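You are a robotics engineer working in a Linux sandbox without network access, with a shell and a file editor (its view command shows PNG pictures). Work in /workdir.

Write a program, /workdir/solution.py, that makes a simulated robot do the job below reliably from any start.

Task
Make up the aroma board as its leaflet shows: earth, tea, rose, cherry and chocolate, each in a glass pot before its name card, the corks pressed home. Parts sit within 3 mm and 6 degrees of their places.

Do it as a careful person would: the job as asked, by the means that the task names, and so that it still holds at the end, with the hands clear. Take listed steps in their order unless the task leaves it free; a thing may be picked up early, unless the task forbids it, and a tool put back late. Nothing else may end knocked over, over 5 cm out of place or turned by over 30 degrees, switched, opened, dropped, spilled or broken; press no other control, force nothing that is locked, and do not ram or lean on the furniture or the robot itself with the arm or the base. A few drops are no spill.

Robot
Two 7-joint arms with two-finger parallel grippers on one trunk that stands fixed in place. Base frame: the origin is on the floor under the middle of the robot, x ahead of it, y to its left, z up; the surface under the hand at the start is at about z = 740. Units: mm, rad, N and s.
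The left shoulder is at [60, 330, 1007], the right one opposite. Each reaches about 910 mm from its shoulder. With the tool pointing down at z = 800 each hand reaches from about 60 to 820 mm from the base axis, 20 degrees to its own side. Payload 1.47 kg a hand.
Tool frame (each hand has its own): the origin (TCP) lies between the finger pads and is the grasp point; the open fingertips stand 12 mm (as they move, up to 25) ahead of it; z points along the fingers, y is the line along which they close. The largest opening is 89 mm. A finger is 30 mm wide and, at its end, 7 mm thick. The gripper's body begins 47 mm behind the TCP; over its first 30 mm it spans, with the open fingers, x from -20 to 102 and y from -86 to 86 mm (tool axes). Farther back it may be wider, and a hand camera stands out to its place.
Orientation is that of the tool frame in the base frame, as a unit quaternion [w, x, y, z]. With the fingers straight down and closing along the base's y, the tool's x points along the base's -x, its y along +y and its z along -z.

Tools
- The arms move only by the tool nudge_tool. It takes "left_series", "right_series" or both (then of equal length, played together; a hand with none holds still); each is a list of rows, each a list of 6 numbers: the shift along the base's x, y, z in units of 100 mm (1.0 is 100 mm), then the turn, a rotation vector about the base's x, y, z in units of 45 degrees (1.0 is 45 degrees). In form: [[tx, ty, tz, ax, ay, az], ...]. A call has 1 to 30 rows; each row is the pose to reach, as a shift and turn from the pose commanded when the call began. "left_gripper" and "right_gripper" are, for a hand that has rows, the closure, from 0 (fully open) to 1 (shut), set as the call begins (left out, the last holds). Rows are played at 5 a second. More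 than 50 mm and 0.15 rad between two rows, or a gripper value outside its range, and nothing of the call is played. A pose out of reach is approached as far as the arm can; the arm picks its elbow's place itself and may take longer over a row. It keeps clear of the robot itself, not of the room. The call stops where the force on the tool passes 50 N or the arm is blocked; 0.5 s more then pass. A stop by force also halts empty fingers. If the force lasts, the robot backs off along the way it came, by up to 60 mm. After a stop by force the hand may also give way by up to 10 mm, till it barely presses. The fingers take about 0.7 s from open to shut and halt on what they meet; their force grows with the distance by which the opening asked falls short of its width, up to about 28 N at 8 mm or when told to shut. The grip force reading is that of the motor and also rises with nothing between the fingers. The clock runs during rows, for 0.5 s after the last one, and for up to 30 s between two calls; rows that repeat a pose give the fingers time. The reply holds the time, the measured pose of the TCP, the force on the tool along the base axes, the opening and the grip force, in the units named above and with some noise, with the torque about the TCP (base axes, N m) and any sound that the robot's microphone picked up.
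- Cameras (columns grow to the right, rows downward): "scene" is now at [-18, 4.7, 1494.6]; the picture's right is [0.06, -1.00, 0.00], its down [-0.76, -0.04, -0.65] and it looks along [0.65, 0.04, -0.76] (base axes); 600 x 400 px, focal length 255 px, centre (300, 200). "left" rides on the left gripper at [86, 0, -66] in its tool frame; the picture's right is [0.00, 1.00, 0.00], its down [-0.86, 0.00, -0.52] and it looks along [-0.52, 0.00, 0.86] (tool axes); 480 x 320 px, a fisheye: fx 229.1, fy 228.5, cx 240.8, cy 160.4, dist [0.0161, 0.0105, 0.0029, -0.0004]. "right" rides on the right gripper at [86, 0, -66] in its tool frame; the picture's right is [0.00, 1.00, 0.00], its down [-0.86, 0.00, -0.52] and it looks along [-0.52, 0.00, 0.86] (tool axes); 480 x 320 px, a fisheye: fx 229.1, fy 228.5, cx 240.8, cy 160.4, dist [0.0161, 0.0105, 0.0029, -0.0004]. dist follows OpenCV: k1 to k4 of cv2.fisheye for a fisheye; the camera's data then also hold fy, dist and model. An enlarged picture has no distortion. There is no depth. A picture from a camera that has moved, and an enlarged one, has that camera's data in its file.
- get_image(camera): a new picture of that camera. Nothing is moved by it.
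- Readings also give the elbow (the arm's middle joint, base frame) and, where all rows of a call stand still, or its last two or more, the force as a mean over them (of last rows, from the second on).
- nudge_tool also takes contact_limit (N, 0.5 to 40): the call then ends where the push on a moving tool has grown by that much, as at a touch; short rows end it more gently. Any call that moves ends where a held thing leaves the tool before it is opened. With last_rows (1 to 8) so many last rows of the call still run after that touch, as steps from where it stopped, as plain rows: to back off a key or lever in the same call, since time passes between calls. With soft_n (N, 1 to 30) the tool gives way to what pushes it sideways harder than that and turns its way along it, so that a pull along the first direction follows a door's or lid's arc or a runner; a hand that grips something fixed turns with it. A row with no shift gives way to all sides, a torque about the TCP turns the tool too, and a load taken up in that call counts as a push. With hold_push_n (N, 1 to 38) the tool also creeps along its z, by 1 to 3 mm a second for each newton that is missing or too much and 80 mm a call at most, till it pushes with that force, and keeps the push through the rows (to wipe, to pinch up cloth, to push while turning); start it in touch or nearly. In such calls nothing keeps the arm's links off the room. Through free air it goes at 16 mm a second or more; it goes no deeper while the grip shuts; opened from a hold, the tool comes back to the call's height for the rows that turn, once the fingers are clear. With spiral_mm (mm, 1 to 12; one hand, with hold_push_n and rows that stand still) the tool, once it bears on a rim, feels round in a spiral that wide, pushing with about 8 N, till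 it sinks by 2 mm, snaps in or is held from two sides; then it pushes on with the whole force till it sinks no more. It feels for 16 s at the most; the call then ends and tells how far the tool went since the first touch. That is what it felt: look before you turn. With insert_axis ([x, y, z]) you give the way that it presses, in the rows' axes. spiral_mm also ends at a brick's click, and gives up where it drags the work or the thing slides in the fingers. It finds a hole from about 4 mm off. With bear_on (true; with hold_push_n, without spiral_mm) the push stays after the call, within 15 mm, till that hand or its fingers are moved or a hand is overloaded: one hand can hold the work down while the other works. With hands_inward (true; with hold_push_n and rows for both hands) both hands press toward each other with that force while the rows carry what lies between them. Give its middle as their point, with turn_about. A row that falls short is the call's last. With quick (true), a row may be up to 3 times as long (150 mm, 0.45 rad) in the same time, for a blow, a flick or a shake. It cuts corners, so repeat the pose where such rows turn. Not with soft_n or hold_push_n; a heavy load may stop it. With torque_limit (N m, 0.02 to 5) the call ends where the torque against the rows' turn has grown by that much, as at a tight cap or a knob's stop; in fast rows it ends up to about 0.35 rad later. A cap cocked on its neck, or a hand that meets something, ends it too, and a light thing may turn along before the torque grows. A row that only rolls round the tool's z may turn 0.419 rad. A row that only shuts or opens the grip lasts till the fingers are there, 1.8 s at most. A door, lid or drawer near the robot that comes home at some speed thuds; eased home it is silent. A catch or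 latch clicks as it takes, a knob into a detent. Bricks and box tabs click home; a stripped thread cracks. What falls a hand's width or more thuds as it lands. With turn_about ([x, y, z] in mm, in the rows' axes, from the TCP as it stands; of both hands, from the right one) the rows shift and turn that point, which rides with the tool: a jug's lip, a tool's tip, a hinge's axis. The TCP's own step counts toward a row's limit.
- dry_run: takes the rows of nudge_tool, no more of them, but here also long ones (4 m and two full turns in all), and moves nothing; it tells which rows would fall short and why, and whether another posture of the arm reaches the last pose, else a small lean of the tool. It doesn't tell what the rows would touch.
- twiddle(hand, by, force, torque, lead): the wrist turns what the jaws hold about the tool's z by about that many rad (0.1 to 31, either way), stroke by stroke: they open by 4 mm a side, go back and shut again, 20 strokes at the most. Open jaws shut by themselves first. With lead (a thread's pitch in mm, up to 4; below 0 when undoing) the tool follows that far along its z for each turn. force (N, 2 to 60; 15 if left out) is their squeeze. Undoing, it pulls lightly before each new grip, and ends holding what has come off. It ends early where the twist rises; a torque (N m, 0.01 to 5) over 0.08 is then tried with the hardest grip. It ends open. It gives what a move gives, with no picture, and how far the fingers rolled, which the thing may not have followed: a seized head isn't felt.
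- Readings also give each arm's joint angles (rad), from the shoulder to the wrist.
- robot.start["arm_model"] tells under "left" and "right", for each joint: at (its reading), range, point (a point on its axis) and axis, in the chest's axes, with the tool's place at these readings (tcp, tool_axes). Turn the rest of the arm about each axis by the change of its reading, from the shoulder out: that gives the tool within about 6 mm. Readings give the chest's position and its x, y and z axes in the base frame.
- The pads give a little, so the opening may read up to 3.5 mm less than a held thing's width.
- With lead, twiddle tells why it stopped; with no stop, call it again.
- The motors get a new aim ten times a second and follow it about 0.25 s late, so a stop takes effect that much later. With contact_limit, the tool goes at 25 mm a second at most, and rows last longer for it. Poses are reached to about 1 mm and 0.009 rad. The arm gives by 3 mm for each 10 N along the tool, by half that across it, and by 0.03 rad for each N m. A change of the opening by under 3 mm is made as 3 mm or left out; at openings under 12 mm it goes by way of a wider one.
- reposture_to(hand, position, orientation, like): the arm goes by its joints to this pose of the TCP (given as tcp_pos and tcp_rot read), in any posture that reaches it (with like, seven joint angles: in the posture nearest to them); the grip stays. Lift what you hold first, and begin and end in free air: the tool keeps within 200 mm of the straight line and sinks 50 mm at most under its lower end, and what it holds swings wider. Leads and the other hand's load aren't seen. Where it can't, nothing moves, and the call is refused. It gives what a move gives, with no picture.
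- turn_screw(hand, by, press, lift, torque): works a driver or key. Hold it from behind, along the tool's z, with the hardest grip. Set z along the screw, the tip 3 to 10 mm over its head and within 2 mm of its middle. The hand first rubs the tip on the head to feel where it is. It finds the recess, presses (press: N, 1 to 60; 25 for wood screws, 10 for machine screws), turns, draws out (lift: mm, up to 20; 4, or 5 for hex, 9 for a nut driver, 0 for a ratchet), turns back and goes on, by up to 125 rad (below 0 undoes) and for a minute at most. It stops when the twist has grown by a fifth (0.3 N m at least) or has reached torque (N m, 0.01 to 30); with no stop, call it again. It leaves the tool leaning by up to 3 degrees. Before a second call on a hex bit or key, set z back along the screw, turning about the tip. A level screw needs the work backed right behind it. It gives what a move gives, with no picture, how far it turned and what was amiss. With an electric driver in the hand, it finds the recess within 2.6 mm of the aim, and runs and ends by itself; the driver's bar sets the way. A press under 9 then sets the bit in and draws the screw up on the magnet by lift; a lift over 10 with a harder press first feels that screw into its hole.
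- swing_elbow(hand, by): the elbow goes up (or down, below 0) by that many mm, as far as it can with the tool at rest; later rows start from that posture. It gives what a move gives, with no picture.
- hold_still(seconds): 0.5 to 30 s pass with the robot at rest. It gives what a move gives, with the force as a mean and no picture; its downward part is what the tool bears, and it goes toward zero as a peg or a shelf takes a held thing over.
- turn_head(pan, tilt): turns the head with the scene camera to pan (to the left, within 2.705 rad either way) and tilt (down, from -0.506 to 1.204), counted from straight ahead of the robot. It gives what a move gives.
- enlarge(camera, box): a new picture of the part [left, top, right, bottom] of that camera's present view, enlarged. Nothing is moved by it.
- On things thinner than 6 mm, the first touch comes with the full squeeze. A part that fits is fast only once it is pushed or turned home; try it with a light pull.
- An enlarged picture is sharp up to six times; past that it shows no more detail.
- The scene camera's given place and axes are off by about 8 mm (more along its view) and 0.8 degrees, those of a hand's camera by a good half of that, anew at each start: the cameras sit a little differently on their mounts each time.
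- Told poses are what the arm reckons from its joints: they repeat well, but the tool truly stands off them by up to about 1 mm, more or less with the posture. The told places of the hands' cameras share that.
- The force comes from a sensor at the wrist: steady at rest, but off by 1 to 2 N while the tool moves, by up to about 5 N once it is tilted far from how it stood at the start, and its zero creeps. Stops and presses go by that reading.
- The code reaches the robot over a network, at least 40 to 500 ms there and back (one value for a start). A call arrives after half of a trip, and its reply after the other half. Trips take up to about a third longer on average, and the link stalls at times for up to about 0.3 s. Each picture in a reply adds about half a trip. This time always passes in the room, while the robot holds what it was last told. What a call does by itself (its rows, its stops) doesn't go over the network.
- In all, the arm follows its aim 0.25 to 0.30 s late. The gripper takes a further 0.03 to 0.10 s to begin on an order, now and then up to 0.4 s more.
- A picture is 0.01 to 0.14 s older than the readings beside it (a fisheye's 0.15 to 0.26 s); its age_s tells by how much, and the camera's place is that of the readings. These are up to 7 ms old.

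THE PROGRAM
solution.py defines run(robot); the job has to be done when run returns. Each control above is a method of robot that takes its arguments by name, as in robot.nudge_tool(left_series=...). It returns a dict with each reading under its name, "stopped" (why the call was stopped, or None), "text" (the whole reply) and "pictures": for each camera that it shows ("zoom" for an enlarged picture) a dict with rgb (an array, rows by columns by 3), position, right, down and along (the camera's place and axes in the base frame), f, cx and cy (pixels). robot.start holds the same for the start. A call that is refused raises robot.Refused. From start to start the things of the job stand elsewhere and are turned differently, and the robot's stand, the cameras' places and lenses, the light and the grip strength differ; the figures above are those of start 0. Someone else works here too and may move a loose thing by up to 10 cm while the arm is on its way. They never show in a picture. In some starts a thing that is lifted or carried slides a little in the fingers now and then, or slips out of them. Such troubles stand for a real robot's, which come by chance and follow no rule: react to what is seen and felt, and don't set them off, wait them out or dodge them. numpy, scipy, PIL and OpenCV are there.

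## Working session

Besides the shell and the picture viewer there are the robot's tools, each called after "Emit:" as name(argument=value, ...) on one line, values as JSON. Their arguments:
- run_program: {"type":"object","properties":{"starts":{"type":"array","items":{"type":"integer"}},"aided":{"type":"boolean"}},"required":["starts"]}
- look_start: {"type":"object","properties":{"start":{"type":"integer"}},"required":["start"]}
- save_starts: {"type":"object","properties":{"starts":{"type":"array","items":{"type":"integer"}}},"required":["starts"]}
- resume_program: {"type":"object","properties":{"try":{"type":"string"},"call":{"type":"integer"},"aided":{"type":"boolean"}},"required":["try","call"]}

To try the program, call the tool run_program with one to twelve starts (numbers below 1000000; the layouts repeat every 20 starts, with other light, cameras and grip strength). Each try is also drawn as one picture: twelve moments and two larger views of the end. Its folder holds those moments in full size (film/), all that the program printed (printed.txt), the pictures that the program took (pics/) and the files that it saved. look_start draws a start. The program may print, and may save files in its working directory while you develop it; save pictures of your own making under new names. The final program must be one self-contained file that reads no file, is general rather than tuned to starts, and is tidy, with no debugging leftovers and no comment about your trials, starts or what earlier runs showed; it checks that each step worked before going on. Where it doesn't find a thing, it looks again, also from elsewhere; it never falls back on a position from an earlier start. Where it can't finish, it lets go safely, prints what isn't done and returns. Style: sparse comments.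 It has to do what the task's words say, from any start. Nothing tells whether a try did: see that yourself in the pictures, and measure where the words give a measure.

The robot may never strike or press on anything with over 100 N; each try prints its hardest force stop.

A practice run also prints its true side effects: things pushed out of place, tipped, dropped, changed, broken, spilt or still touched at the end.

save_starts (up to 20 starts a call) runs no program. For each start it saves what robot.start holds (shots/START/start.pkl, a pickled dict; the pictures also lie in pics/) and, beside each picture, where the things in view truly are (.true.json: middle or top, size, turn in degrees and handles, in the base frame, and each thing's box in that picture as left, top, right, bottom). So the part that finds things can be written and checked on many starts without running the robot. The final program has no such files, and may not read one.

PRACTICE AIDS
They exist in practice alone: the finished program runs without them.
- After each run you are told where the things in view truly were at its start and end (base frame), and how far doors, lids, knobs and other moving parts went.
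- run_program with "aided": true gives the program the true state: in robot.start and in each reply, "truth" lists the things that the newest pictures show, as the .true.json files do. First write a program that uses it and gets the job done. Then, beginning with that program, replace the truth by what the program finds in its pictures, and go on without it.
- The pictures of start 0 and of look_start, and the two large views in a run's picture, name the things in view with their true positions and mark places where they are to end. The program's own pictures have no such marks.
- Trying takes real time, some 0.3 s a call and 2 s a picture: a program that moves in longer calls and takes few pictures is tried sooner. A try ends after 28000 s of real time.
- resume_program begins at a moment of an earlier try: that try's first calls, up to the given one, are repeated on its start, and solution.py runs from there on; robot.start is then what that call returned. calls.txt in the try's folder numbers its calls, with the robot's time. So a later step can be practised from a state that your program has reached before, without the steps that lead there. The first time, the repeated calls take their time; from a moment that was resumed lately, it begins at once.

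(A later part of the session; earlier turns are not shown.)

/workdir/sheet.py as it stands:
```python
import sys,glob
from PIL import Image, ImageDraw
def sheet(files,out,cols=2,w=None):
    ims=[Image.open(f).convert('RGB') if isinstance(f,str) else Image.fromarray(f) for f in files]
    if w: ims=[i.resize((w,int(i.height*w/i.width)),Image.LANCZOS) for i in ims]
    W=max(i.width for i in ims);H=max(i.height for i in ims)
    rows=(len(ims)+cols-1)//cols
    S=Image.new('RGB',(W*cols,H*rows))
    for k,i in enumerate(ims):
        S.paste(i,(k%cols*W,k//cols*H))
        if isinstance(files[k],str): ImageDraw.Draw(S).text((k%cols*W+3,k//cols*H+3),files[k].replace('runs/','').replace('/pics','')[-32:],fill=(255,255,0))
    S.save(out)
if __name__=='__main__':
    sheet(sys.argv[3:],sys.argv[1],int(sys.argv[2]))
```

```bash
cd /workdir && cat src/e_plan.py; cat devwrap.py build.py tl.py
```

```text
# ---------------------------------------------------------------- planning

# Per kind: the grip's height on the thing's axis, its distances from the fingertips, the tool's leans
# against the thing, and the lean that serves best.
GRIPS = {'card': (38, (23,), (25, 30, 35, 40), 30),
         'pot': (25, (23,), (-45, -35, -20, -5, 5, 15, 25, 35, 45), 18),
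         'cork': (1.5, (0,), (-30, -15, 0, 10, 20, 30, 38), 12),
         'aroma': (0, (6, 4, 2.5), (0, 10, 20, 30), 10)}
HEADINGS = np.arange(-180, 180, 15)
SEAT_HEIGHT = {'card': 40., 'pot': 26., 'aroma': 16., 'cork': 54.}
RIM_OVER_AROMA = 36.


def seat_of(board, kind, index):
    return board.pose @ Pose(np.array([SLOT_X * (kind == 'card'), (2 - index) * PITCH, SEAT_HEIGHT[kind] - SEAT_DEPTH]),
                             np.eye(3))


class Room:
    """Distances to what stands on the table. Nothing there overhangs, so straight up is always free."""

    def __init__(self, site, things):
        self.site, self.posts = site, []
        for t in things:
            if t.kind != 'card':
                long, radius = t.axis * t.half[2] * (t.kind != 'aroma'), t.half[0] + (t.kind == 'aroma')
            elif t.axis[2] > .5:
                long, radius = t.pose.R[:, 1] * t.half[1], 3 + t.half[2] * length(t.axis[:2])
            else:
                long, radius = t.axis * (t.half[2] - 14), t.half[1] + 3
            self.posts.append((t.p[:2], long[:2], radius, t.hull()[:, 2].max()))

    def clearance(self, points):
        site, top = self.site, self.site.board.p[2]
        x, y, _ = site.mat.pose.into(points).T
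        z = points[:, 2]
        leaflet = np.maximum(MAT_HALF[0] + 25 + .2 * (z - top) - x, abs(y) - 220)
        gaps = [z - top + BOARD_THICKNESS + MAT_THICKNESS, leaflet,
                np.maximum(site.beyond_mat(points), z - top + BOARD_THICKNESS),
                np.maximum(site.beyond_board(points), z - top)]
        least = min(g.min() for g in gaps)
        low = points[z < top + 100]
        for middle, long, radius, height in self.posts if len(low) else []:
            v = low[:, :2] - middle
            aside = length(v - np.clip(v @ long / (long @ long + 1e-6), -1, 1)[:, None] * long) - radius
            least = min(least, np.maximum(aside, low[:, 2] - height).min())
        return min(least, 30)


@dataclass
class Plan:
    cost: float
    hand: Hand
    pick: Pose
    grip: Pose
    width: float
    opening: float
    put: Pose = None
    aside: bool = False


def settled(thing):
    """The thing with a tidy frame: upright if it nearly is, else with its y axis level."""
    tilt, (x, y, _) = angle(thing.axis, Z), thing.axis
    if thing.kind == 'card':
        R = thing.pose.R @ turn(Z, 180 * (thing.pose.R[0, 0] < 0))
    elif thing.kind == 'aroma' or tilt < 5:
        R = np.eye(3)
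    else:
        R = turn(Z, np.degrees(np.arctan2(y, x))) @ turn(Y, tilt)
    return replace(thing, pose=Pose(thing.p, R))


def settled_in_place(thing):
    thing.pose = settled(thing).pose
    return thing


def width_along(thing, direction):
    if thing.rim is None:
        return 2 * thing.half[1]
    return np.ptp(thing.rim @ direction)


def way_out(tool):
    """Upward, in the plane between the fingers."""
    return unit(Z - tool.R[2, 1] * tool.R[:, 1])


def crowding(gap):
    return np.inf if gap < 1.2 else (max(6 - gap, 0) / 2) ** 2


def grasps(thing, hand, room, keep=None):
    """The best way to take the thing for each lean of the tool. keep: a turn of the tool to stay near."""
    height, depths, leans, best_lean = GRIPS[thing.kind]
    found = []
    for lean in leans:
        options = []
        for heading in (0,) if thing.kind == 'card' else HEADINGS:
            R = thing.pose.R @ tool_turn(lean, heading)
            if R[2, 2] > -.53 or abs(R[2, 1]) > .45:
                continue
            width = width_along(thing, R[:, 1])
            cost = ((lean - best_lean) / 20) ** 2 + (heading_of(R) / 120) ** 2 + (R[2, 1] / .2) ** 2
            cost += (width - 2 * thing.half[1]) / 3 + (0 if keep is None else length(rotvec(R @ keep.T)) * 2)
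            for i, depth in enumerate(depths):
                in_tool = np.array([-min(lean / 3, 6) * (thing.kind == 'aroma'), 0, tip_length(width) - depth])
                pick = Pose(thing.pose.out(height * Z) - R @ in_tool, R)
                options.append((cost + hand.strain(pick) + i, pick, heading, width))
        best = None
        for cost, pick, heading, width in sorted(options, key=lambda o: o[0]):
            if cost >= (best.cost if best else np.inf):
                break
            for extra, margin in ((0, 14), (1.5, 8)):
                points = np.vstack([gripper(width), gripper(width + margin)])
                total = cost + extra + crowding(room.clearance(pick.out(points)))
                if total < (best.cost if best else np.inf):
                    grip = pick.inverse() @ thing.pose @ Pose(np.zeros(3), turn(Z, heading))
                    best = Plan(total, hand, pick, grip, width, width + margin)
        if best:
            found.append(best)
    return found


def putting(kind, seat, hand, grip, width, room, lift=0.):
    """The cost and the tool's pose to bring a thing, held like that, to a seat."""
    best, points = (np.inf, None), gripper(width + 8)
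    for heading in (0,) if kind == 'card' else HEADINGS:
        tool = seat @ Pose(np.zeros(3), turn(Z, heading)) @ grip.inverse()
        cost = hand.strain(tool) + (heading / 60) ** 2
        if cost < best[0]:
            cost += crowding(room.clearance(tool.out(points) + lift * Z))
            best = min(best, (cost, tool), key=lambda o: o[0])
    return best


def best_plan(kind, ways, seat, room, aside=False):
    """The cheapest of these ways to take a thing that also gets it to the seat, or None."""
    best = None
    for way in sorted(ways, key=lambda w: w.cost):
        if best and way.cost > best.cost:
            break
        if aside or way.grip.R[0, 2] > -.1:
            lift = RIM_OVER_AROMA + 20 if kind == 'aroma' and not aside else 0
            cost, put = putting(kind, seat, way.hand, way.grip, way.width, room, lift)
            if way.cost + cost < (best.cost if best else np.inf):
                best = replace(way, cost=way.cost + cost, put=put, aside=aside)
    return best


def vantage(hand, at, room, distance=225., lean=28., heading=0., normal=None):
    """The cost and the tool's pose for a look at a point, or at a face with that normal, from above."""
    options = []
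    for a in (5, 15, 25, 35, 45, 55, 62):
        for b in HEADINGS:
            R = tool_turn(a, b)
            ray = R @ turn(Y, 8) @ CAMERA.R[:, 2]
            tool = Pose(at - distance * ray - R @ CAMERA.p, R)
            cost = hand.strain(tool) + ((a - lean) / 12) ** 2 + ((b - heading) / 40) ** 2
            options.append((cost + (0 if normal is None else 100 * max(.42 - abs(ray @ normal), 0)), tool))
    points = gripper(FULL_OPENING)
    for cost, tool in sorted(options, key=lambda o: o[0]):
        if cost < np.inf and room.clearance(tool.out(points)) > 14:
            return cost, tool
    return np.inf, None


def route(hand, goal, room, opening):
    """Waypoints to goal that keep the gripper and its load clear, as low as that allows."""
    points = np.vstack([gripper(hand.opening), gripper(opening)])
    if hand.load:
        points = np.vstack([points, hand.load.pose.out(shell(-hand.load.half, hand.load.half, 9))])
    start = hand.aim
    for z in np.arange(min(start.p[2], goal.p[2]), 1120, 10):
        a, b = (pose.shifted(max(z - pose.p[2], 0) * Z) for pose in (start, goal))
        if all(room.clearance(pose.out(points)) > 11 for pose in [a, *between(a, b, 14)]):
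            break
    return [a, a] * int(a.p[2] > start.p[2]) + [b, b] * int(b.p[2] > goal.p[2]) + [goal]


# ======================= development wrapper (not part of the final program) =======================
import pickle as _pk, traceback as _tb, sys as _sys, time as _time
_LOG = open('log.txt', 'w')
_PICS = []
def _log(*a):
    print(*a, file=_LOG); _LOG.flush()
def _f(v, n=1): return np.round(np.asarray(v, float), n).tolist()
def _desc(t):
    return None if t is None else f"{t.kind}{':' + t.name if t.name else ''}@{_f(t.p)} rot{_f(np.degrees(rotvec(t.pose.R)))} s{t.support:.2f} q{t.quality:.2f}" + (f' k{t.scale:.2f}' if t.kind == 'aroma' else '')
class _Spy:
    def __init__(s, r): s._r = r; s.start = r.start; s.Refused = r.Refused; s.n = 0; s.t = 0; s.truth = None
    def __getattr__(s, name):
        def call(**k):
            who = '<'.join(f.name for f in _tb.extract_stack()[-2:-7:-1] if f.name not in ('play', '_w', '<genexpr>', '<listcomp>'))
            s.n += 1
            try: r = getattr(s._r, name)(**k)
            except s.Refused as e:
                _log(f'#{s.n} {name} REFUSED {e} {who}'); raise
            s.t = r.get('time_s', s.t)
            if r.get('truth'): s.truth = r['truth']
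            if name in ('enlarge', 'get_image'):
                p = r['pictures']['zoom' if name == 'enlarge' else k['camera']]
                _PICS.append(dict(n=s.n, who=who, cam=k['camera'], pic={a: b for a, b in p.items() if a != 'rgb'}, truth=r.get('truth'),
                                  state=_state()))
                _log(f'#{s.n} pic {k} {who}')
            elif name == 'dry_run':
                if 'every row is in reach' not in r: _log(f'#{s.n} dry', r['text'][:200], who)
            elif name in ('nudge_tool', 'reposture_to'):
                h = k.get('hand') or ('left' if 'left_series' in k else 'right')
                hand = [x for x in _JOB[0].hands if x.side == h][0]
                goal = np.array(k['position']) if 'position' in k else hand.aim.p + 100 * np.array(k[h + '_series'][-1][:3])
                _log(f"#{s.n} t{s.t} {h[0]} {name[:5]} {who} {r[h + '_tcp_pos']} e{_f(r[h + '_tcp_pos'] - goal)} F{r[h + '_wrist_force']} w{r[h + '_gripper_width']}/{r[h + '_grasp_force']} q{_f(r[h + '_joint angles'])}",
                     (r['stopped'] or '')[:130], r.get('heard', ''))
            return r
        return call
_JOB = []
def _pack(t): return t and dict(kind=t.kind, p=t.p.copy(), R=t.pose.R.copy(), name=t.name, scale=t.scale, quality=t.quality)
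def _state():
    j = _JOB[0]
    return dict(hands={h.side: dict(p=h.pose.p, R=h.pose.R, mount=h.mount.copy(), opening=h.opening, load=_pack(h.load)) for h in j.hands},
                head=j.head_mount.copy(), loose=[_pack(t) for t in j.loose], done=set(j.done),
                mat=j.site and _pack(j.site.mat), board=j.site and _pack(j.site.board))
def _true(job, t):
    key = {'pot': 'glass pot', 'cork': 'cork', 'card': 'name card'}.get(t.kind, '')
    c = [x for x in job.robot.truth or [] if isinstance(x, dict) and key in x['name'] and (key or not any(k in x['name'] for k in ('pot', 'cork', 'card')))]
    x = min(c, key=lambda x: length(t.p - x['centre']), default=None)
    return '' if not x or length(t.p - x['centre']) > 40 else f"TRUE d{_f(t.p - x['centre'])} tilt{x['tilt']} yaw{x['yaw']}"
def _wrap(cls, name, after):
    f = getattr(cls, name)
    def _w(*a, **k):
        r = f(*a, **k)
        try: _log('  *', name, after(r, *a))
        except Exception as e: _log('  *', name, 'LOGERR', repr(e))
        return r
    setattr(cls, name, _w)
_init = Job.__init__
def _i(s, r): _JOB.append(s); _init(s, r)
Job.__init__ = _i
_wrap(Job, 'calibrate', lambda r, j, h: f'{_f(h.mount[:3])} {_f(np.degrees(h.mount[3:6]), 2)} {_desc(j.site.board)}')
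_wrap(Job, 'keep_best', lambda r, j, f: ''.join('\n      ' + _desc(t) for t in j.loose))
_wrap(Job, 'choose', lambda r, j, k, i: f'==== {k} {i} ' + (f'{_desc(r[0])} {r[1].hand.side} cost{r[1].cost:.1f} aside={r[1].aside}' if r[0] else 'none'))
_wrap(Job, 'spot', lambda r, j, *a: _desc(r[0]) + ' ' + _true(j, r[0]))
_wrap(Job, 'confirm', lambda r, j, h, t, v: _desc(t) + ' ' + _true(j, t))
_wrap(Job, 'fetch', lambda r, j, *a: f'cost{r.cost:.1f} width{r.width:.1f} head{heading_of(r.pick.R):.0f} load {_desc(r.hand.load)}')
_wrap(Job, 'check_load', lambda r, j, h, v: _desc(h.load) + ' ' + _true(j, h.held()))
_wrap(Job, 'find_seat', lambda r, j, v, k, i: f'{_f(r.p)} {_desc(j.site.board)}')
_wrap(Job, 'inspect', lambda r, j, h, k, i: r and f'{_desc(r)} off{_f(r.p - j.seat(k, i).p)} ' + _true(j, r))
_wrap(Job, 'press', lambda r, *a: r)
_print = print
def print(*a, **k):
    _print(*a, **k)
    if 'file' not in k: _log('!!', *a)
_run = run
def run(robot):
    spy = _Spy(robot)
    try: _run(spy)
    except Exception:
        _log(_tb.format_exc()); _print(_tb.format_exc()[-500:])
    finally:
        _pk.dump(_PICS, open('pics.pkl', 'wb')); _print('calls', spy.n, 't', spy.t, 'cpu', round(_time.process_time()))
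import glob,sys
s=''.join(open(f).read() for f in sorted(glob.glob('/workdir/src/*.py')))
if 'final' not in sys.argv:
    s+=open('/workdir/devwrap.py').read()
    for a in sys.argv[1:]: s+=open(a).read()
open('/workdir/solution.py','w').write(s); compile(s,'solution.py','exec'); print(len(s.splitlines()),'lines')
import pickle,json,glob,os,sys,time
for _f in sorted(glob.glob('/workdir/src/*.py')): exec(compile(open(_f).read(),_f,'exec'),globals())
from sheet import sheet
np.set_printoptions(precision=2,suppress=True,linewidth=200)
def draw(v,things,z=2,crop=None,raw=None,col=(0,255,255)):
    im=cv2.resize(np.clip(v.rgb if raw is None else raw,0,255).astype(np.uint8),None,fx=z,fy=z,interpolation=cv2.INTER_CUBIC)
    for t in things:
        P=outline(t,v.eye)[0]
        for p in v.project(P): cv2.circle(im,tuple(int(k) for k in np.clip(((p+.5)*z-.5)*8,-9e4,9e4)),7,col,-1,cv2.LINE_AA,3)
        if crop is None: cv2.putText(im,f'{t.kind[:2]} {t.name[:4]} {t.support:.2f}',tuple(int(k) for k in np.clip(v.project(P).min(0)*z,-999,9999)),0,.4,(255,255,255),1,cv2.LINE_AA)
    if crop is not None:
        u=v.project(outline(things[0],v.eye)[0])*z; c=(u.min(0)+u.max(0))/2; r=(u.max(0)-u.min(0)).max()*crop/2
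        im=cv2.resize(cv2.getRectSubPix(im,(int(2*r),int(2*r)),(float(c[0]),float(c[1]))),(440,440),interpolation=cv2.INTER_AREA)
    return im
def loadlog(s,run='010'): return pickle.load(open(f'/workdir/runs/{run}_start{s}/log.pkl','rb'))
STARTS=(1,2,3,4,5,7,8,9,16,17)
```

```bash
cd /workdir && cat src/f_job.py
```

```text
# ---------------------------------------------------------------- the job

STEPS = ('card', 'pot', 'aroma', 'cork')
ENTRY_DEPTH = {'card': SEAT_DEPTH, 'pot': SEAT_DEPTH, 'cork': PLUG_LENGTH}
NUDGES = np.array([(0, 0), (0, 1), (0, -1), (1, 0), (-1, 0), (1, 1), (-1, -1), (1, -1), (-1, 1)], float)


def rim_of(view, thing):
    """The silhouette of a lumpy thing, as points about its middle."""
    points, tangents, half = outline(thing, view.eye)
    normals, offsets, weight, _ = view.measure(points, tangents, half, 4)
    offsets = median_filter(offsets * (weight > .3), 5, mode='wrap')
    return points + normals * offsets[:, None] - thing.p


class Job:
    def __init__(self, robot):
        self.robot = robot
        self.hands = [Hand(robot, 'left'), Hand(robot, 'right')]
        self.head_mount = np.zeros(7)
        self.site = None
        self.loose = []
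        self.done = set()

    # ------------------------------------------------------------ what is where

    def seat(self, kind, index):
        return seat_of(self.site.board, kind, index)

    def seated(self):
        return [Thing(kind, self.seat(kind, i)) for kind, i in self.done if kind != 'aroma']

    def room(self, without=None, open_pot=None):
        seated = [t for t in self.seated() if open_pot is None or length(t.p - self.seat('pot', open_pot).p) > 1]
        return Room(self.site, [t for t in self.loose if t is not without] + seated)

    def wanted(self, kind):
        return [name for i, name in enumerate(NAMES) if (kind, i) not in self.done]

    def head_view(self, points=None):
        """The scene camera's picture, enlarged on these points if any are given."""
        whole = View(self.robot.get_image(camera='scene')['pictures']['scene'], self.head_mount) \
            if points is None else self.whole
        if points is None:
            self.whole = whole
            return whole
        pixels, size = whole.project(points), np.array(whole.blind.shape[::-1])
        half = size / 2 * min((np.ptp(pixels, axis=0) / size).max(), 1)
        middle = np.clip((pixels.min(0) + pixels.max(0)) / 2, half, size - half)
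        box = np.r_[middle - half, middle + half].round().astype(int).tolist()
        return View(self.robot.enlarge(camera='scene', box=box)['pictures']['zoom'], self.head_mount)

    def board_view(self):
        return self.head_view(self.site.mat.pose.out(corners([*-MAT_HALF - 20, 0], [*MAT_HALF + 20, 0])))

    def find_site(self):
        for pan in (None, 0., .5, -.5):
            if pan is not None:
                self.robot.turn_head(pan=pan, tilt=.87)
            mat = find_mat(self.head_view())
            if mat:
                self.site = Site(mat)
                view = self.board_view()
                self.site.board = find_board(view, self.site)
                if self.site.board:
                    return view
        raise Setback('the board is nowhere to be seen')

    def calibrate(self, hand):
        """Finds the board and the hand camera's true mounting together, from several sides."""
        board, room, views = self.site.board, self.room(), []
        near = np.clip(board.pose.into(hand.shoulder)[1], -2 * PITCH, 2 * PITCH)
        far = near - hand.sign * 2 * PITCH
        for y, lean, heading, distance in ((near, 25, 0, 270), (near, 25, 45, 200), (near, 5, -60, 230),
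                                           (far, 35, -30, 200), (far, 55, -15, 270), (near, 35, -75, 200)):
            at = board.pose.out(np.array([20, y, 0]))
            _, tool = vantage(hand, at, room, distance, lean, heading * hand.sign)
            if tool:
                self.travel(hand, tool, room, FULL_OPENING)
                views.append(hand.look(at))
        if len(views) < 3:
            raise Setback(f"the {hand.side} hand can't see the board")
        board = board_near(views[0], board, 25)
        for reach in (12, 5, 2):
            board = fit(views, board, [20, 20, 6, .01, .01, 3], reach, mount=hand.mount)
        if board.support < .45:
            hand.mount[:] = 0
            raise Setback("the board doesn't fit the hand camera's pictures")
        self.site.board = board

    def align_head(self, view):
        """Corrects the scene camera so that it sees the board where the hands found it."""
        board, mat = self.site.board, self.site.mat
        seen = board_near(view, board, 25, [20, 20, 20, .01, .01, 3])
        self.head_mount[:3] += view.pose.R.T @ (board.p - seen.p)
        view.correct(self.head_mount)
        fit([view], board, [.01] * 6, 6, mount=self.head_mount)
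        self.whole.correct(self.head_mount)
        mat = find_mat(view) or mat
        mat.pose.p[2] = board.p[2] - BOARD_THICKNESS
        self.site.mat = fit([view], mat, [20, 20, .01, .01, .01, 2], 8)

    def prepare(self):
        for hand in self.hands:
            self.park(hand)
        view = self.find_site()
        self.loose = self.things_in(view, self.site.mat.p, MAT_HALF + 20)
        for hand in self.hands:
            self.calibrate(hand)
            self.park(hand)
        self.align_head(view)

    def things_in(self, view, middle, half, kinds=STEPS):
        for thing in self.seated() + [t for t in self.loose if t.kind not in kinds]:
            view.hide(thing.hull())
        return find_things(view, self.site, [kind for kind in kinds if self.wanted(kind)], middle, half)

    def keep_best(self, found):
        """Takes stock: no more things of a kind than are still to be placed."""
        self.loose, kept = [], []
        for thing in sorted(found, key=lambda t: -t.quality):
            if all(length(thing.p - other.p) > .7 * (thing.half[1] + other.half[1]) for other in kept):
                kept.append(thing)
        for kind in STEPS:
            things, names = [t for t in kept if t.kind == kind], self.wanted(kind)
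            self.loose += name_them(things, names) if kind in TINTS else things[:len(names)]

    def survey(self):
        """Looks over the table from the head."""
        for hand in self.hands:
            self.park(hand)
        found, half = [], np.array([260, 230])
        for y in (-360, 0, 360):
            middle = self.site.mat.pose.out(np.array([-50, y, 10]))
            view = self.head_view(middle + corners([*-half, 0], [*half, 0]))
            if y == 0:
                board = board_near(view, self.site.board, 110)
                if board.support > .3 and length(board.p - self.site.board.p) > 5:
                    self.site.board = board
            found += self.things_in(view, middle, half - [20, 10])
        self.keep_best(found)

    def sweep(self, kind):
        """Looks over the table with the hand cameras."""
        found = [t for t in self.loose if t.quality > .65]
        for hand in self.hands:
            for x, y in ((-200, 70), (0, 70), (130, 280), (-30, 330), (-200, 330), (-340, 200)):
                at = self.site.mat.pose.out(np.array([x, y * hand.sign, 10]))
                room = self.room()
                _, tool = vantage(hand, at, room, 300, 45 if kind == 'card' else 25)
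                if tool:
                    self.travel(hand, tool, room, FULL_OPENING)
                    found += self.things_in(hand.look(at, 150), at, 200, {kind, 'pot', 'cork', 'aroma'})
        self.keep_best(found)

    # ------------------------------------------------------------ moving

    def park(self, hand):
        if length(hand.aim.p - hand.home.p) < 5:
            return
        if self.site:
            high = hand.aim.shifted(max(self.site.board.p[2] + 190 - hand.aim.p[2], 0) * Z)
            hand.play(between(hand.aim, high, 40))
        if not hand.reposture(hand.home):
            hand.move(hand.home)

    def travel(self, hand, goal, room, opening=None):
        for other in self.hands:
            if other is not hand:
                self.park(other)
        grip = hand.opening if opening is None else opening
        path = route(hand, goal, room, grip)
        if (hand.twisted() and not hand.load) or not hand.reaches(path):
            top = self.site.board.p[2] + 200
            hand.play(between(hand.aim, hand.aim.shifted(max(top - hand.aim.p[2], 0) * Z), 35))
            if not hand.reposture(goal.shifted(max(top - goal.p[2], 0) * Z)):
                self.park(hand)
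            path = route(hand, goal, room, grip)
        hand.move(*path, opening=opening)

    # ------------------------------------------------------------ choosing

    def plan(self, thing, index, hands, keep=None):
        room = self.room(thing, index if thing.kind == 'cork' else None)
        ways = [way for hand in hands for way in grasps(thing, hand, self.room(thing), keep)]
        return best_plan(thing.kind, ways, self.seat(thing.kind, index), room) or self.plan_aside(thing, ways, room)

    def plan_aside(self, thing, ways, room):
        """A plan that stands the thing upright on a free spot which both hands reach."""
        if thing.kind == 'card':
            return None
        spots = grid([400, -200], [580, 200], 20).reshape(-1, 3)
        spots = spots[(abs(self.site.beyond_mat(spots)) > 32) & (self.site.beyond_board(spots) > 40)]
        spots[:, 2] = self.site.ground(spots)
        space = np.array([room.clearance(spot + circle(r, 24, 16)[0]) for spot in spots for r in (20, 50)])
        spots = spots[space.reshape(-1, 2).min(1) > 8]
        aim = (thing.p + self.site.board.p - 150 * X) / 2
        plans = [best_plan(thing.kind, ways, Pose(spot + thing.half[2] * Z, np.eye(3)), room, aside=True)
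                 for spot in sorted(spots, key=lambda s: length(s - aim))[:24:3]]
        plan = min(filter(None, plans), key=lambda p: p.cost, default=None)
        return plan and replace(plan, cost=plan.cost + 20)

    def choose(self, kind, index):
        """The thing for this seat and its plan. Of like things, the other seats get their share."""
        things = [t for t in self.loose if t.kind == kind and (kind not in TINTS or t.name == NAMES[index])]
        seats = [index] + [i for i in range(5) if i != index and (kind, i) not in self.done and kind not in TINTS]
        plans = [[self.plan(settled_in_place(t), i, self.hands) for t in things] for i in seats]
        costs = np.array([[p.cost + 10 * max(.75 - t.quality, 0) if p else 200 for p, t in zip(row, things)]
                          for row in plans])
        costs[0] = 1.5 * costs[0] - 250
        for i, j in zip(*linear_sum_assignment(costs)):
            if i == 0 and plans[0][j]:
                return things[j], plans[0][j]
        return None, None

    # ------------------------------------------------------------ picking up

    def spot(self, hand, guess, heading):
        """Looks at a thing from above and finds it, also if it has been moved."""
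        card, lying = guess.kind == 'card', guess.axis[2] < .5
        normal = guess.pose.R[:, 0] if card else guess.axis if lying else None
        room = self.room()
        _, tool = vantage(hand, guess.p, room, 225, 50 if card and not lying else 30, heading, normal)
        if not tool:
            raise Setback(f'no good view of the {guess.kind}')
        self.travel(hand, tool, room, FULL_OPENING)
        view = hand.look(guess.p, 130)
        kinds = {'pot', 'cork', 'aroma', guess.kind}
        found = [t for t in self.things_in(view, guess.p, 140, kinds) if t.quality > .58]
        others = [t for t in self.loose if t is not guess]
        like = [t for t in found if t.kind == guess.kind]
        if guess.kind in TINTS:
            like = [t for t in like if t.likeness[NAMES.index(guess.name)] > max(.12, .6 * t.likeness.max())]
        else:
            like = [t for t in like if all(length(t.p - o.p) > 20 for o in others)]
        thing = min(like, key=lambda t: length(t.p - guess.p), default=None)
        for new in found:
            old = min(others, key=lambda o: length(o.p - new.p), default=None)
            if new is not thing and new.kind != 'card':
                if old and old.kind == new.kind and length(old.p - new.p) < 18:
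                    old.pose = new.pose
                elif new.quality > .7:
                    others.append(new)
        self.loose = others
        if not thing:
            raise Setback(f"the {guess.kind} isn't where it was")
        thing = settled_in_place(replace(thing, name=guess.name))
        if thing.kind == 'aroma':
            thing.rim = rim_of(view, thing)
        self.loose.append(thing)
        return thing, view

    def confirm(self, hand, thing, first):
        """Pins the thing down with a second look from just above it."""
        view = hand.look(thing.p, 110)
        places = grid(thing.p[:2] - 15, thing.p[:2] + 16, 3)
        starts = [thing] + ([] if thing.axis[2] < .5 else candidates(view, self.site, thing.kind, places, 3, 2))
        lean = {'aroma': .01, 'card': 2}.get(thing.kind, 15)
        fits = [fit([first, view], start, [8, 8, 6, lean, lean, 10], reach) for start in starts for reach in (3, 7)]
        best = max(fits, key=lambda t: t.support + follows(view, t))
        if best.support < .4 or follows(view, best) < .4:
            raise Setback(f'the {thing.kind} has moved')
        thing.pose, thing.scale = settled(best).pose, best.scale

    def fetch(self, guess, plan, index):
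        hand = plan.hand
        thing, first = self.spot(hand, guess, heading_of(plan.pick.R))
        plan = self.plan(thing, index, [hand])
        if not plan:
            raise Setback(f"the {hand.side} hand can't take the {thing.kind} there")
        self.travel(hand, plan.pick.shifted(58 * way_out(plan.pick)), self.room(), plan.opening + 12)
        self.confirm(hand, thing, first)
        plan = self.plan(thing, index, [hand], plan.pick.R)
        if not plan:
            raise Setback(f"the {hand.side} hand can't take the {thing.kind} there")
        up = way_out(plan.pick)
        above = plan.pick.shifted(38 * up)
        if length(rotvec(above.R @ hand.aim.R.T)) > .15:
            self.travel(hand, plan.pick.shifted(58 * up), self.room(), plan.opening)
        hand.move(above, opening=plan.opening, step=12)
        if hand.feel(-38 * up, 4):
            if (hand.pose.p - plan.pick.p) @ up > 3:
                raise Setback(f'the fingers met something beside the {thing.kind}')
            hand.move(hand.aim.shifted(up))
        hand.grip(plan.width)
        if abs(hand.opening - plan.width) > (7 if thing.kind == 'aroma' else 3):
            hand.set_opening(plan.opening)
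            raise Setback(f'the {thing.kind} is not between the fingers')
        self.loose.remove(thing)
        hand.load = replace(thing, pose=plan.grip.shifted(hand.pose.R.T @ (plan.pick.p - hand.pose.p) * [1, 0, 1]))
        hand.move(hand.aim.shifted(20 * up), step=10)
        return plan

    # ------------------------------------------------------------ putting in

    def check_load(self, hand, view):
        """Measures how the thing sits in the fingers, as it may have slid."""
        if hand.opening < 12 or hand.squeeze < 5:
            raise Setback(f'the {hand.load.kind} has slipped out')
        view.blind[:] = 0
        view.known_directions = {}
        expected, R = hand.held(), hand.pose.R
        lumpy = expected.kind == 'aroma'
        play = [4, 1.5, 1.5, .01, .01, .01] if lumpy else [4, 1.5, 3, .3, 4, 1.5]
        directions = view.directions(1 / view.pixel(expected.p))
        shifts = grid([-14, -14], [15, 15], 1.5).reshape(-1, 3)[:, [0, 2, 1]] @ R.T
        best = (0, expected)
        for pitch in (0,) if lumpy else range(-24, 25, 3):
            turned = replace(expected, pose=Pose(expected.p, turn(R[:, 1], pitch) @ expected.pose.R))
            points, tangents, _ = outline(turned, view.eye)
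            scores = view.match(directions, expected.p + shifts, points - expected.p, tangents)
            scores -= length(shifts) * (.02 if lumpy else .004) + abs(pitch) * .002
            if scores.max() > best[0]:
                best = scores.max(), replace(turned, pose=turned.pose.shifted(shifts[scores.argmax()]))
        fits = [fit([view], start, play, 2, R) for start in (expected, best[1])]
        seen = fits[1] if fits[1].support > fits[0].support + .08 else fits[0]
        if seen.support > .35:
            hand.load = replace(seen, pose=hand.pose.inverse() @ seen.pose)

    def find_seat(self, view, kind, index):
        """Where the thing has to go, as this picture shows it."""
        for thing in self.seated():
            if thing.kind != 'pot':
                view.hide(thing.hull())
        if kind in ('aroma', 'cork'):
            pot = Thing('pot', self.seat('pot', index))
            pot = fit([view], pot, [4, 4, 1, .5, .5, .01], 4)
            if pot.support < .5:
                raise Setback(f'the pot for {NAMES[index]} is not in its place')
            seat = self.seat(kind, index)
            return seat.shifted((pot.pose.out(RIM_Z * Z) - seat.p) * [1, 1, 0])
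        board = fit([view], self.site.board, [4, 4, 1, .01, .01, .5], 4)
        if board.support < .45:
            raise Setback('the board is not where it was')
        self.site.board = board
        return self.seat(kind, index)

    def tool_for(self, hand, seat):
        """The tool's pose that has the thing in the hand upright at the seat."""
        held = hand.held()
        R = {'card': seat.R @ held.pose.R.T, 'aroma': np.eye(3)}.get(held.kind, swing(held.axis, Z)) @ hand.pose.R
        return Pose(seat.p - R @ hand.load.p, R)

    def deliver(self, hand, index):
        kind = hand.load.kind
        room = self.room(open_pot=index if kind == 'cork' else None)
        lift = RIM_OVER_AROMA + 14 if kind == 'aroma' else ENTRY_DEPTH[kind] + 12
        _, put = putting(kind, self.seat(kind, index), hand, hand.load.pose, hand.opening, room,
                         lift * (kind == 'aroma'))
        if not put:
            raise Setback(f"the {kind} can't be put in as it is held")
        before = put.shifted(lift * Z - 48 * unit(np.cross(Z, put.R[:, 1])) * (1 if kind != 'card' else .7))
        self.travel(hand, before, self.room())
        view = hand.look(hand.pose.out(np.array([25, 0, 35])), 135)
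        seat = self.find_seat(view, kind, index)
        self.check_load(hand, view)
        if kind == 'aroma':
            self.drop_in(hand, seat)
        else:
            self.insert(hand, seat)
        hand.load = None
        hand.set_opening(hand.opening + 8)
        hand.move(hand.aim.shifted(40 * Z), step=14)

    def hover(self, hand, seat):
        """Brings the thing over a seat, checking that it hasn't slid on the way."""
        for _ in range(3):
            goal = self.tool_for(hand, seat)
            hand.move(goal.shifted(max(hand.aim.p[2] - goal.p[2], 0) * Z), goal, step=20)
            before = hand.load.pose
            self.check_load(hand, hand.look(hand.held().p, 100))
            if length(hand.load.p - before.p) < 1.5:
                break

    def drop_in(self, hand, seat):
        points, tool = gripper(hand.opening), self.tool_for(hand, seat)
        lift = seat.p[2] + RIM_OVER_AROMA + 2.5 - tool.out(points)[:, 2].min()
        self.hover(hand, seat.shifted((lift + 6) * Z))
        tool = self.tool_for(hand, seat)
        lift = seat.p[2] + RIM_OVER_AROMA + 2.5 - tool.out(points)[:, 2].min()
        hand.settle(tool.shifted(lift * Z))

    def insert(self, hand, seat):
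        kind = hand.load.kind
        depth = ENTRY_DEPTH[kind]
        for stride in (.9, 1.8):
            self.hover(hand, seat.shifted((depth + 6) * Z))
            home = self.tool_for(hand, seat)
            for nudge in NUDGES[int(stride > 1):]:
                hand.settle(home.shifted(np.r_[stride * nudge, depth + 3]))
                hand.feel(-(depth + 7) * Z)
                if hand.pose.p[2] - home.p[2] < depth - 4:
                    if hand.pose.p[2] - home.p[2] > 3:
                        hand.feel((home.p[2] - 4 - hand.aim.p[2]) * Z, 8)
                    return
                hand.move(hand.aim.shifted(4 * Z))
        raise Setback(f"the {kind} doesn't go in")

    def set_aside(self, hand, put):
        """Stands the held thing down at the tool's pose put."""
        self.travel(hand, put.shifted(15 * Z), self.room())
        self.check_load(hand, hand.look(hand.held().p, 100))
        spot = put @ hand.load.pose
        ground = self.site.ground(spot.p) + hand.load.half[2]
        hand.move(self.tool_for(hand, Pose(np.r_[spot.p[:2], ground + 8], np.eye(3))), step=15)
        hand.feel(-16 * Z)
        self.loose.append(hand.held())
        hand.load = None
        hand.set_opening(hand.opening + 12)
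        hand.move(hand.aim.shifted(50 * Z), step=14)

    def press(self, hand, cork):
        """Presses a cork with the fingertips until it snaps, keeping the push upright."""
        room, points, options = self.room(open_pot=None), gripper(14), []
        for lean in (0, 10, 20, 30):
            for heading in HEADINGS:
                R = tool_turn(lean, heading)
                tip = np.array([-15 * (lean > 0), 0, tip_length(14)])
                tool = Pose(cork.pose.out(cork.half[2] * Z) - R @ tip, R)
                options.append((hand.strain(tool) + lean / 8 + length(rotvec(R @ hand.aim.R.T)), tool))
        tool = next((t for cost, t in sorted(options, key=lambda o: o[0])
                     if cost < np.inf and room.clearance(t.out(points) + 5 * Z) > 3), None)
        if not tool:
            return False
        hand.move(tool.shifted(18 * Z), opening=14)
        hand.settle(tool.shifted(6 * Z))
        rest = hand.force
        touched, snapped = hand.feel(-12 * Z), False
        for _ in range(24 * touched):
            push = hand.force - rest
            snapped = snapped or 'snap' in hand.heard
            if snapped or push[2] > 42:
                break
            step = np.r_[np.clip(.6 * push[:2], -3, 3), -2.5]
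            hand.play([hand.aim.shifted(step)] * 3)
        hand.move(Pose(hand.pose.p + 2 * Z, hand.aim.R), tool.shifted(45 * Z), step=10)
        return snapped

    def inspect(self, hand, kind, index):
        """Looks whether the thing is in its place. If it is near it but not right, it counts as loose again."""
        seat = Thing(kind, self.seat(kind, index), NAMES[index])
        room = Room(self.site, self.loose + self.seated() + [seat])
        if kind == 'aroma':
            _, tool = vantage(hand, seat.p, room, 200, 25, heading_of(hand.aim.R))
            self.travel(hand, tool, room, 60)
        view = hand.look(seat.p, 100)
        lean = .01 if kind == 'aroma' else 6
        seen = max((fit([view], seat, [6, 6, 1.5 if kind == 'aroma' else 4, lean, lean, 3], reach) for reach in (3, 8)),
                   key=lambda t: t.support)
        off = seen.p - seat.p
        if kind == 'aroma':
            seen = judged(view, seen, self.site.white(view))
            return seen if seen.support > .35 and length(off) < 11 else None
        return seen if seen.support > .4 and length(off) < 4 and angle(seen.axis, Z) < 6 else None

    # ------------------------------------------------------------ the whole

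    def recover(self):
        for hand in self.hands:
            hand.aim = hand.aim if length(hand.aim.p - hand.pose.p) < 3 else hand.pose
            if hand.load and (hand.opening < 12 or hand.squeeze < 5):
                hand.load = None
            hand.play(between(hand.aim, hand.aim.shifted(max(self.site.board.p[2] + 110 - hand.aim.p[2], 0) * Z), 15))

    def put_down(self, hand):
        thing = hand.held()
        way = Plan(0, hand, hand.aim, hand.load.pose, hand.opening, hand.opening)
        plan = self.plan_aside(thing, [way], self.room())
        if not plan:
            raise Setback(f'there is no place to put the {thing.kind} down')
        self.set_aside(hand, plan.put)

    def place(self, kind, index):
        misses = 0
        for _ in range(8):
            try:
                hand = next((h for h in self.hands if h.load), None)
                if not hand:
                    thing, plan = self.choose(kind, index)
                    for search in (self.survey, lambda: self.sweep(kind)):
                        if not plan:
                            search()
                            thing, plan = self.choose(kind, index)
                    if not plan:
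                        raise Setback(f'no {kind} within reach')
                    plan = self.fetch(thing, plan, index)
                    hand = plan.hand
                    if plan.aside:
                        self.set_aside(hand, plan.put)
                        continue
                elif misses > 1:
                    misses = 0
                    self.put_down(hand)
                    continue
                self.deliver(hand, index)
                seen = self.inspect(hand, kind, index)
                if not seen:
                    raise Setback(f'the {kind} is not seated')
                self.done.add((kind, index))
                if kind == 'cork' and not any(self.press(hand, seen) for _ in range(2)):
                    print(f"The cork for {NAMES[index]} didn't snap home.")
                return True
            except Setback as setback:
                print(f'{NAMES[index]} {kind}: {setback}')
                misses += 1
                self.recover()
        return False


def run(robot):
    job = Job(robot)
    job.prepare()
    for kind in STEPS:
        job.survey()
        if not all([job.place(kind, index) for index in range(5)]):
            break
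    for hand in job.hands:
        job.park(hand)
    missing = [f'{NAMES[i]} {kind}' for kind in STEPS for i in range(5) if (kind, i) not in job.done]
    print('Not done: ' + ', '.join(missing) if missing else 'The aroma board is made up.')
```

Emit:
run_program(starts=[0,1,2,3], aided=true)

```text
start 0: the program ran to its end; ended at 483 s after 342 calls; force stops 0; side effects: none; picture: runs/011_start0/film.png
truly, at the start (base frame, mm): small glass pot middle [493.0, 110.0, 776.0], turned -105.0 degrees; earth clod middle [510.0, 14.0, 761.0], turned -58.0 degrees; earth name card middle [756.0, 50.0, 790.0], turned -90.0 degrees; small glass pot middle [596.0, 336.0, 776.0], turned 120.0 degrees; pressed tea ball middle [494.0, 326.0, 760.0], turned 100.0 degrees; tea name card middle [756.0, -110.0, 790.0], turned -90.0 degrees; small glass pot middle [679.0, 406.0, 776.0], turned -26.0 degrees; dried rose bud middle [517.0, -129.0, 763.0], turned 127.0 degrees; rose name card middle [756.0, 210.0, 790.0], turned -90.0 degrees; small glass pot middle [796.0, 312.0, 776.0], turned 30.0 degrees; cherry middle [416.0, 235.0, 751.0], turned -69.0 degrees; cherry name card middle [756.0, -30.0, 790.0], turned -90.0 degrees; small glass pot middle [509.0, 407.0, 776.0], turned -73.0 degrees; chocolate praline middle [464.0, -32.0, 749.0], turned -158.0 degrees; chocolate name card middle [756.0, 130.0, 790.0], turned -90.0 degrees; wide cork stopper middle [542.0, -364.0, 752.0], turned 158.0 degrees
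truly, at the end (base frame, mm): small glass pot middle [493.0, 110.0, 776.0], turned -105.0 degrees; earth clod middle [510.0, 14.0, 761.0], turned -58.0 degrees; earth name card middle [665.0, 194.0, 802.0], turned -90.0 degrees; small glass pot middle [596.0, 336.0, 776.0], turned 120.0 degrees; pressed tea ball middle [494.0, 326.0, 760.0], turned 100.0 degrees; tea name card middle [664.0, 123.0, 802.0], turned -90.0 degrees; small glass pot middle [679.0, 406.0, 776.0], turned -26.0 degrees; dried rose bud middle [517.0, -129.0, 763.0], turned 127.0 degrees; rose name card middle [665.0, 50.0, 802.0], turned -90.0 degrees; small glass pot middle [796.0, 312.0, 776.0], turned 30.0 degrees; cherry middle [416.0, 235.0, 751.0], turned -69.0 degrees; cherry name card middle [665.0, -22.0, 802.0], turned -90.0 degrees; small glass pot middle [509.0, 407.0, 776.0], turned -73.0 degrees; chocolate praline middle [464.0, -32.0, 749.0], turned -158.0 degrees; chocolate name card middle [665.0, -93.0, 802.0], turned -91.0 degrees; wide cork stopper middle [542.0, -364.0, 752.0], turned 158.0 degrees
rose card: the card is not seated
rose card: the card doesn't go in
rose card: there is no place to put the card down
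rose card: the card is not seated
rose card: the card isn't where it was
rose card: the card isn't where it was
rose card: the card isn't where it was
rose card: the card isn't where it was
Not done: rose card, earth pot, tea pot, rose pot, cherry pot, chocolate pot, earth aroma, tea aroma, rose aroma, cherry aroma, chocolate aroma, earth cork, tea cork, rose cork, cherry cork, chocolate cork
calls 342 t 482.6 cpu 41

start 1: the program ran to its end; ended at 922 s after 662 calls; force stops 1, the hardest at 69 N; side effects: aroma cork is still touched; picture: runs/011_start1/film.png
truly, at the start (base frame, mm): small glass pot middle [547.0, 238.0, 776.0], turned -78.0 degrees; earth clod middle [443.0, -188.0, 752.0], turned -111.0 degrees; earth name card middle [756.0, 0.0, 790.0], turned -90.0 degrees; small glass pot middle [535.0, 406.0, 771.0], turned 168.0 degrees; pressed tea ball middle [445.0, 25.0, 750.0], turned 97.0 degrees; tea name card middle [756.0, -160.0, 790.0], turned -90.0 degrees; small glass pot middle [770.0, 280.0, 776.0], turned 55.0 degrees; dried rose bud middle [455.0, 71.0, 753.0], turned -168.0 degrees; rose name card middle [756.0, 160.0, 790.0], turned -90.0 degrees; small glass pot middle [520.0, 308.0, 776.0], turned -98.0 degrees; cherry middle [484.0, -224.0, 761.0], turned -155.0 degrees; cherry name card middle [756.0, -80.0, 790.0], turned -90.0 degrees; small glass pot middle [751.0, 359.0, 776.0], turned -170.0 degrees; chocolate praline middle [456.0, 256.0, 749.0], turned 83.0 degrees; chocolate name card middle [756.0, 80.0, 790.0], turned -90.0 degrees; wide cork stopper middle [544.0, -286.0, 762.0], turned 22.0 degrees
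truly, at the end (base frame, mm): small glass pot middle [612.0, 145.0, 788.0], turned -77.0 degrees; earth clod middle [608.0, 139.0, 779.0], turned -23.0 degrees; earth name card middle [666.0, 144.0, 802.0], turned -89.0 degrees; small glass pot middle [613.0, 0.0, 788.0], turned 158.0 degrees; pressed tea ball middle [610.0, 73.0, 777.0], turned 164.0 degrees; tea name card middle [666.0, 72.0, 802.0], turned -89.0 degrees; small glass pot middle [609.0, -139.0, 795.0], turned 24.0 degrees; dried rose bud middle [618.0, 0.0, 778.0], turned 97.0 degrees; rose name card middle [668.0, 0.0, 802.0], turned -89.0 degrees; small glass pot middle [613.0, 72.0, 788.0], turned -111.0 degrees; cherry middle [612.0, -72.0, 778.0], turned -160.0 degrees; cherry name card middle [669.0, -71.0, 802.0], turned -89.0 degrees; small glass pot middle [613.0, -71.0, 788.0], turned 177.0 degrees; chocolate praline middle [613.0, -141.0, 782.0], turned -114.0 degrees; chocolate name card middle [670.0, -143.0, 802.0], turned -89.0 degrees; wide cork stopper middle [613.0, -71.0, 816.0], turned 37.0 degrees
chocolate cork: stopped in row 6 (right hand): the held thing left the tool; the commanded pose is now the measured one
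chocolate cork: the pot for chocolate is not in its place
chocolate cork: the right hand fell short
chocolate cork: the right hand fell short
chocolate cork: the right hand fell short
chocolate cork: the pot for chocolate is not in its place
chocolate cork: stopped in row 5 (right hand): the force on the tool passed its limit at 69 N (the readings are from after the stop); the commanded pose is now the measured one
chocolate cork: the pot for chocolate is not in its place
Not done: chocolate cork
calls 662 t 922.2 cpu 43

start 2: the program ran to its end; ended at 556 s after 474 calls; force stops 0; side effects: aroma pot is still touched; picture: runs/011_start2/film.png
truly, at the start (base frame, mm): small glass pot middle [519.0, 191.0, 776.0], turned -144.0 degrees; earth clod middle [484.0, -7.0, 761.0], turned -129.0 degrees; earth name card middle [756.0, 0.0, 790.0], turned -90.0 degrees; small glass pot middle [491.0, 336.0, 776.0], turned 62.0 degrees; pressed tea ball middle [452.0, 202.0, 750.0], turned 140.0 degrees; tea name card middle [756.0, -160.0, 790.0], turned -90.0 degrees; small glass pot middle [665.0, 262.0, 776.0], turned -116.0 degrees; dried rose bud middle [542.0, -162.0, 763.0], turned 127.0 degrees; rose name card middle [756.0, 160.0, 790.0], turned -90.0 degrees; small glass pot middle [748.0, 405.0, 771.0], turned 122.0 degrees; cherry middle [512.0, -106.0, 761.0], turned 40.0 degrees; cherry name card middle [756.0, -80.0, 790.0], turned -90.0 degrees; small glass pot middle [612.0, 340.0, 776.0], turned -65.0 degrees; chocolate praline middle [466.0, -209.0, 749.0], turned -75.0 degrees; chocolate name card middle [756.0, 80.0, 790.0], turned -90.0 degrees; wide cork stopper middle [436.0, -130.0, 752.0], turned 144.0 degrees
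truly, at the end (base frame, mm): small glass pot middle [443.0, 0.0, 766.0], turned -124.0 degrees; earth clod middle [413.0, -19.0, 752.0], turned -54.0 degrees; earth name card middle [721.0, 141.0, 802.0], turned -99.0 degrees; small glass pot middle [518.0, -520.0, 1039.0], turned -84.0 degrees; pressed tea ball middle [452.0, 202.0, 750.0], turned 140.0 degrees; tea name card middle [711.0, 69.0, 802.0], turned -99.0 degrees; small glass pot middle [656.0, 79.0, 788.0], turned -137.0 degrees; dried rose bud middle [542.0, -162.0, 763.0], turned 127.0 degrees; rose name card middle [700.0, -1.0, 802.0], turned -99.0 degrees; small glass pot middle [748.0, 405.0, 771.0], turned 122.0 degrees; cherry middle [512.0, -106.0, 761.0], turned 40.0 degrees; cherry name card middle [686.0, -73.0, 802.0], turned -99.0 degrees; small glass pot middle [665.0, 149.0, 788.0], turned -89.0 degrees; chocolate praline middle [466.0, -209.0, 749.0], turned -75.0 degrees; chocolate name card middle [675.0, -143.0, 802.0], turned -99.0 degrees; wide cork stopper middle [436.0, -130.0, 752.0], turned 144.0 degrees
tea pot: the pot is not seated
tea pot: the left hand fell short
tea pot: the left hand fell short
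tea pot: the left hand fell short
tea pot: the left hand fell short
tea pot: the pot can't be put in as it is held
tea pot: the left hand fell short
rose pot: the board is not where it was
rose pot: the board is not where it was
rose pot: the left hand fell short
rose pot: the left hand fell short
rose pot: the left hand fell short
rose pot: the left hand fell short
rose pot: the board is not where it was
cherry pot: the board is not where it was
cherry pot: the board is not where it was
cherry pot: the board is not where it was
cherry pot: the board is not where it was
cherry pot: the board is not where it was
cherry pot: the board is not where it was
chocolate pot: the board is not where it was
chocolate pot: the board is not where it was
chocolate pot: the board is not where it was
chocolate pot: the board is not where it was
chocolate pot: the board is not where it was
chocolate pot: the board is not where it was
Not done: tea pot, rose pot, cherry pot, chocolate pot, earth aroma, tea aroma, rose aroma, cherry aroma, chocolate aroma, earth cork, tea cork, rose cork, cherry cork, chocolate cork
calls 474 t 555.8 cpu 34

start 3: the program ran to its end; ended at 599 s after 512 calls; force stops 0; side effects: none; picture: runs/011_start3/film.png
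truly, at the start (base frame, mm): small glass pot middle [462.0, 122.0, 772.0], turned -102.0 degrees; earth clod middle [547.0, -269.0, 761.0], turned 8.0 degrees; earth name card middle [756.0, 0.0, 790.0], turned -90.0 degrees; small glass pot middle [584.0, 335.0, 776.0], turned -90.0 degrees; pressed tea ball middle [520.0, 212.0, 760.0], turned -124.0 degrees; tea name card middle [756.0, -160.0, 790.0], turned -90.0 degrees; small glass pot middle [510.0, 359.0, 776.0], turned -131.0 degrees; dried rose bud middle [502.0, -314.0, 763.0], turned 117.0 degrees; rose name card middle [756.0, 160.0, 790.0], turned -90.0 degrees; small glass pot middle [658.0, 311.0, 776.0], turned 0.0 degrees; cherry middle [575.0, 259.0, 761.0], turned 88.0 degrees; cherry name card middle [756.0, -80.0, 790.0], turned -90.0 degrees; small glass pot middle [743.0, 310.0, 776.0], turned -35.0 degrees; chocolate praline middle [521.0, 286.0, 759.0], turned 30.0 degrees; chocolate name card middle [756.0, 80.0, 790.0], turned -90.0 degrees; wide cork stopper middle [463.0, -179.0, 757.0], turned -171.0 degrees
truly, at the end (base frame, mm): small glass pot middle [610.0, -143.0, 788.0], turned -115.0 degrees; earth clod middle [617.0, 142.0, 780.0], turned -3.0 degrees; earth name card middle [665.0, 145.0, 802.0], turned -90.0 degrees; small glass pot middle [610.0, 73.0, 788.0], turned -106.0 degrees; pressed tea ball middle [607.0, 73.0, 777.0], turned -119.0 degrees; tea name card middle [667.0, 72.0, 802.0], turned -90.0 degrees; small glass pot middle [611.0, -72.0, 788.0], turned -145.0 degrees; dried rose bud middle [605.0, -71.0, 780.0], turned 132.0 degrees; rose name card middle [665.0, 1.0, 802.0], turned -90.0 degrees; small glass pot middle [611.0, 144.0, 788.0],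 turned -16.0 degrees; cherry middle [575.0, 259.0, 761.0], turned 88.0 degrees; cherry name card middle [665.0, -71.0, 802.0], turned -90.0 degrees; small glass pot middle [603.0, 4.0, 795.0], turned -52.0 degrees; chocolate praline middle [606.0, -142.0, 776.0], turned -10.0 degrees; chocolate name card middle [665.0, -144.0, 802.0], turned -90.0 degrees; wide cork stopper middle [463.0, -179.0, 757.0], turned -171.0 degrees
rose aroma: the pot for rose is not in its place
rose aroma: the pot for rose is not in its place
rose aroma: the pot for rose is not in its place
rose aroma: the pot for rose is not in its place
rose aroma: the pot for rose is not in its place
rose aroma: the pot for rose is not in its place
Not done: rose aroma, earth cork, tea cork, rose cork, cherry cork, chocolate cork
calls 512 t 599.2 cpu 33
```

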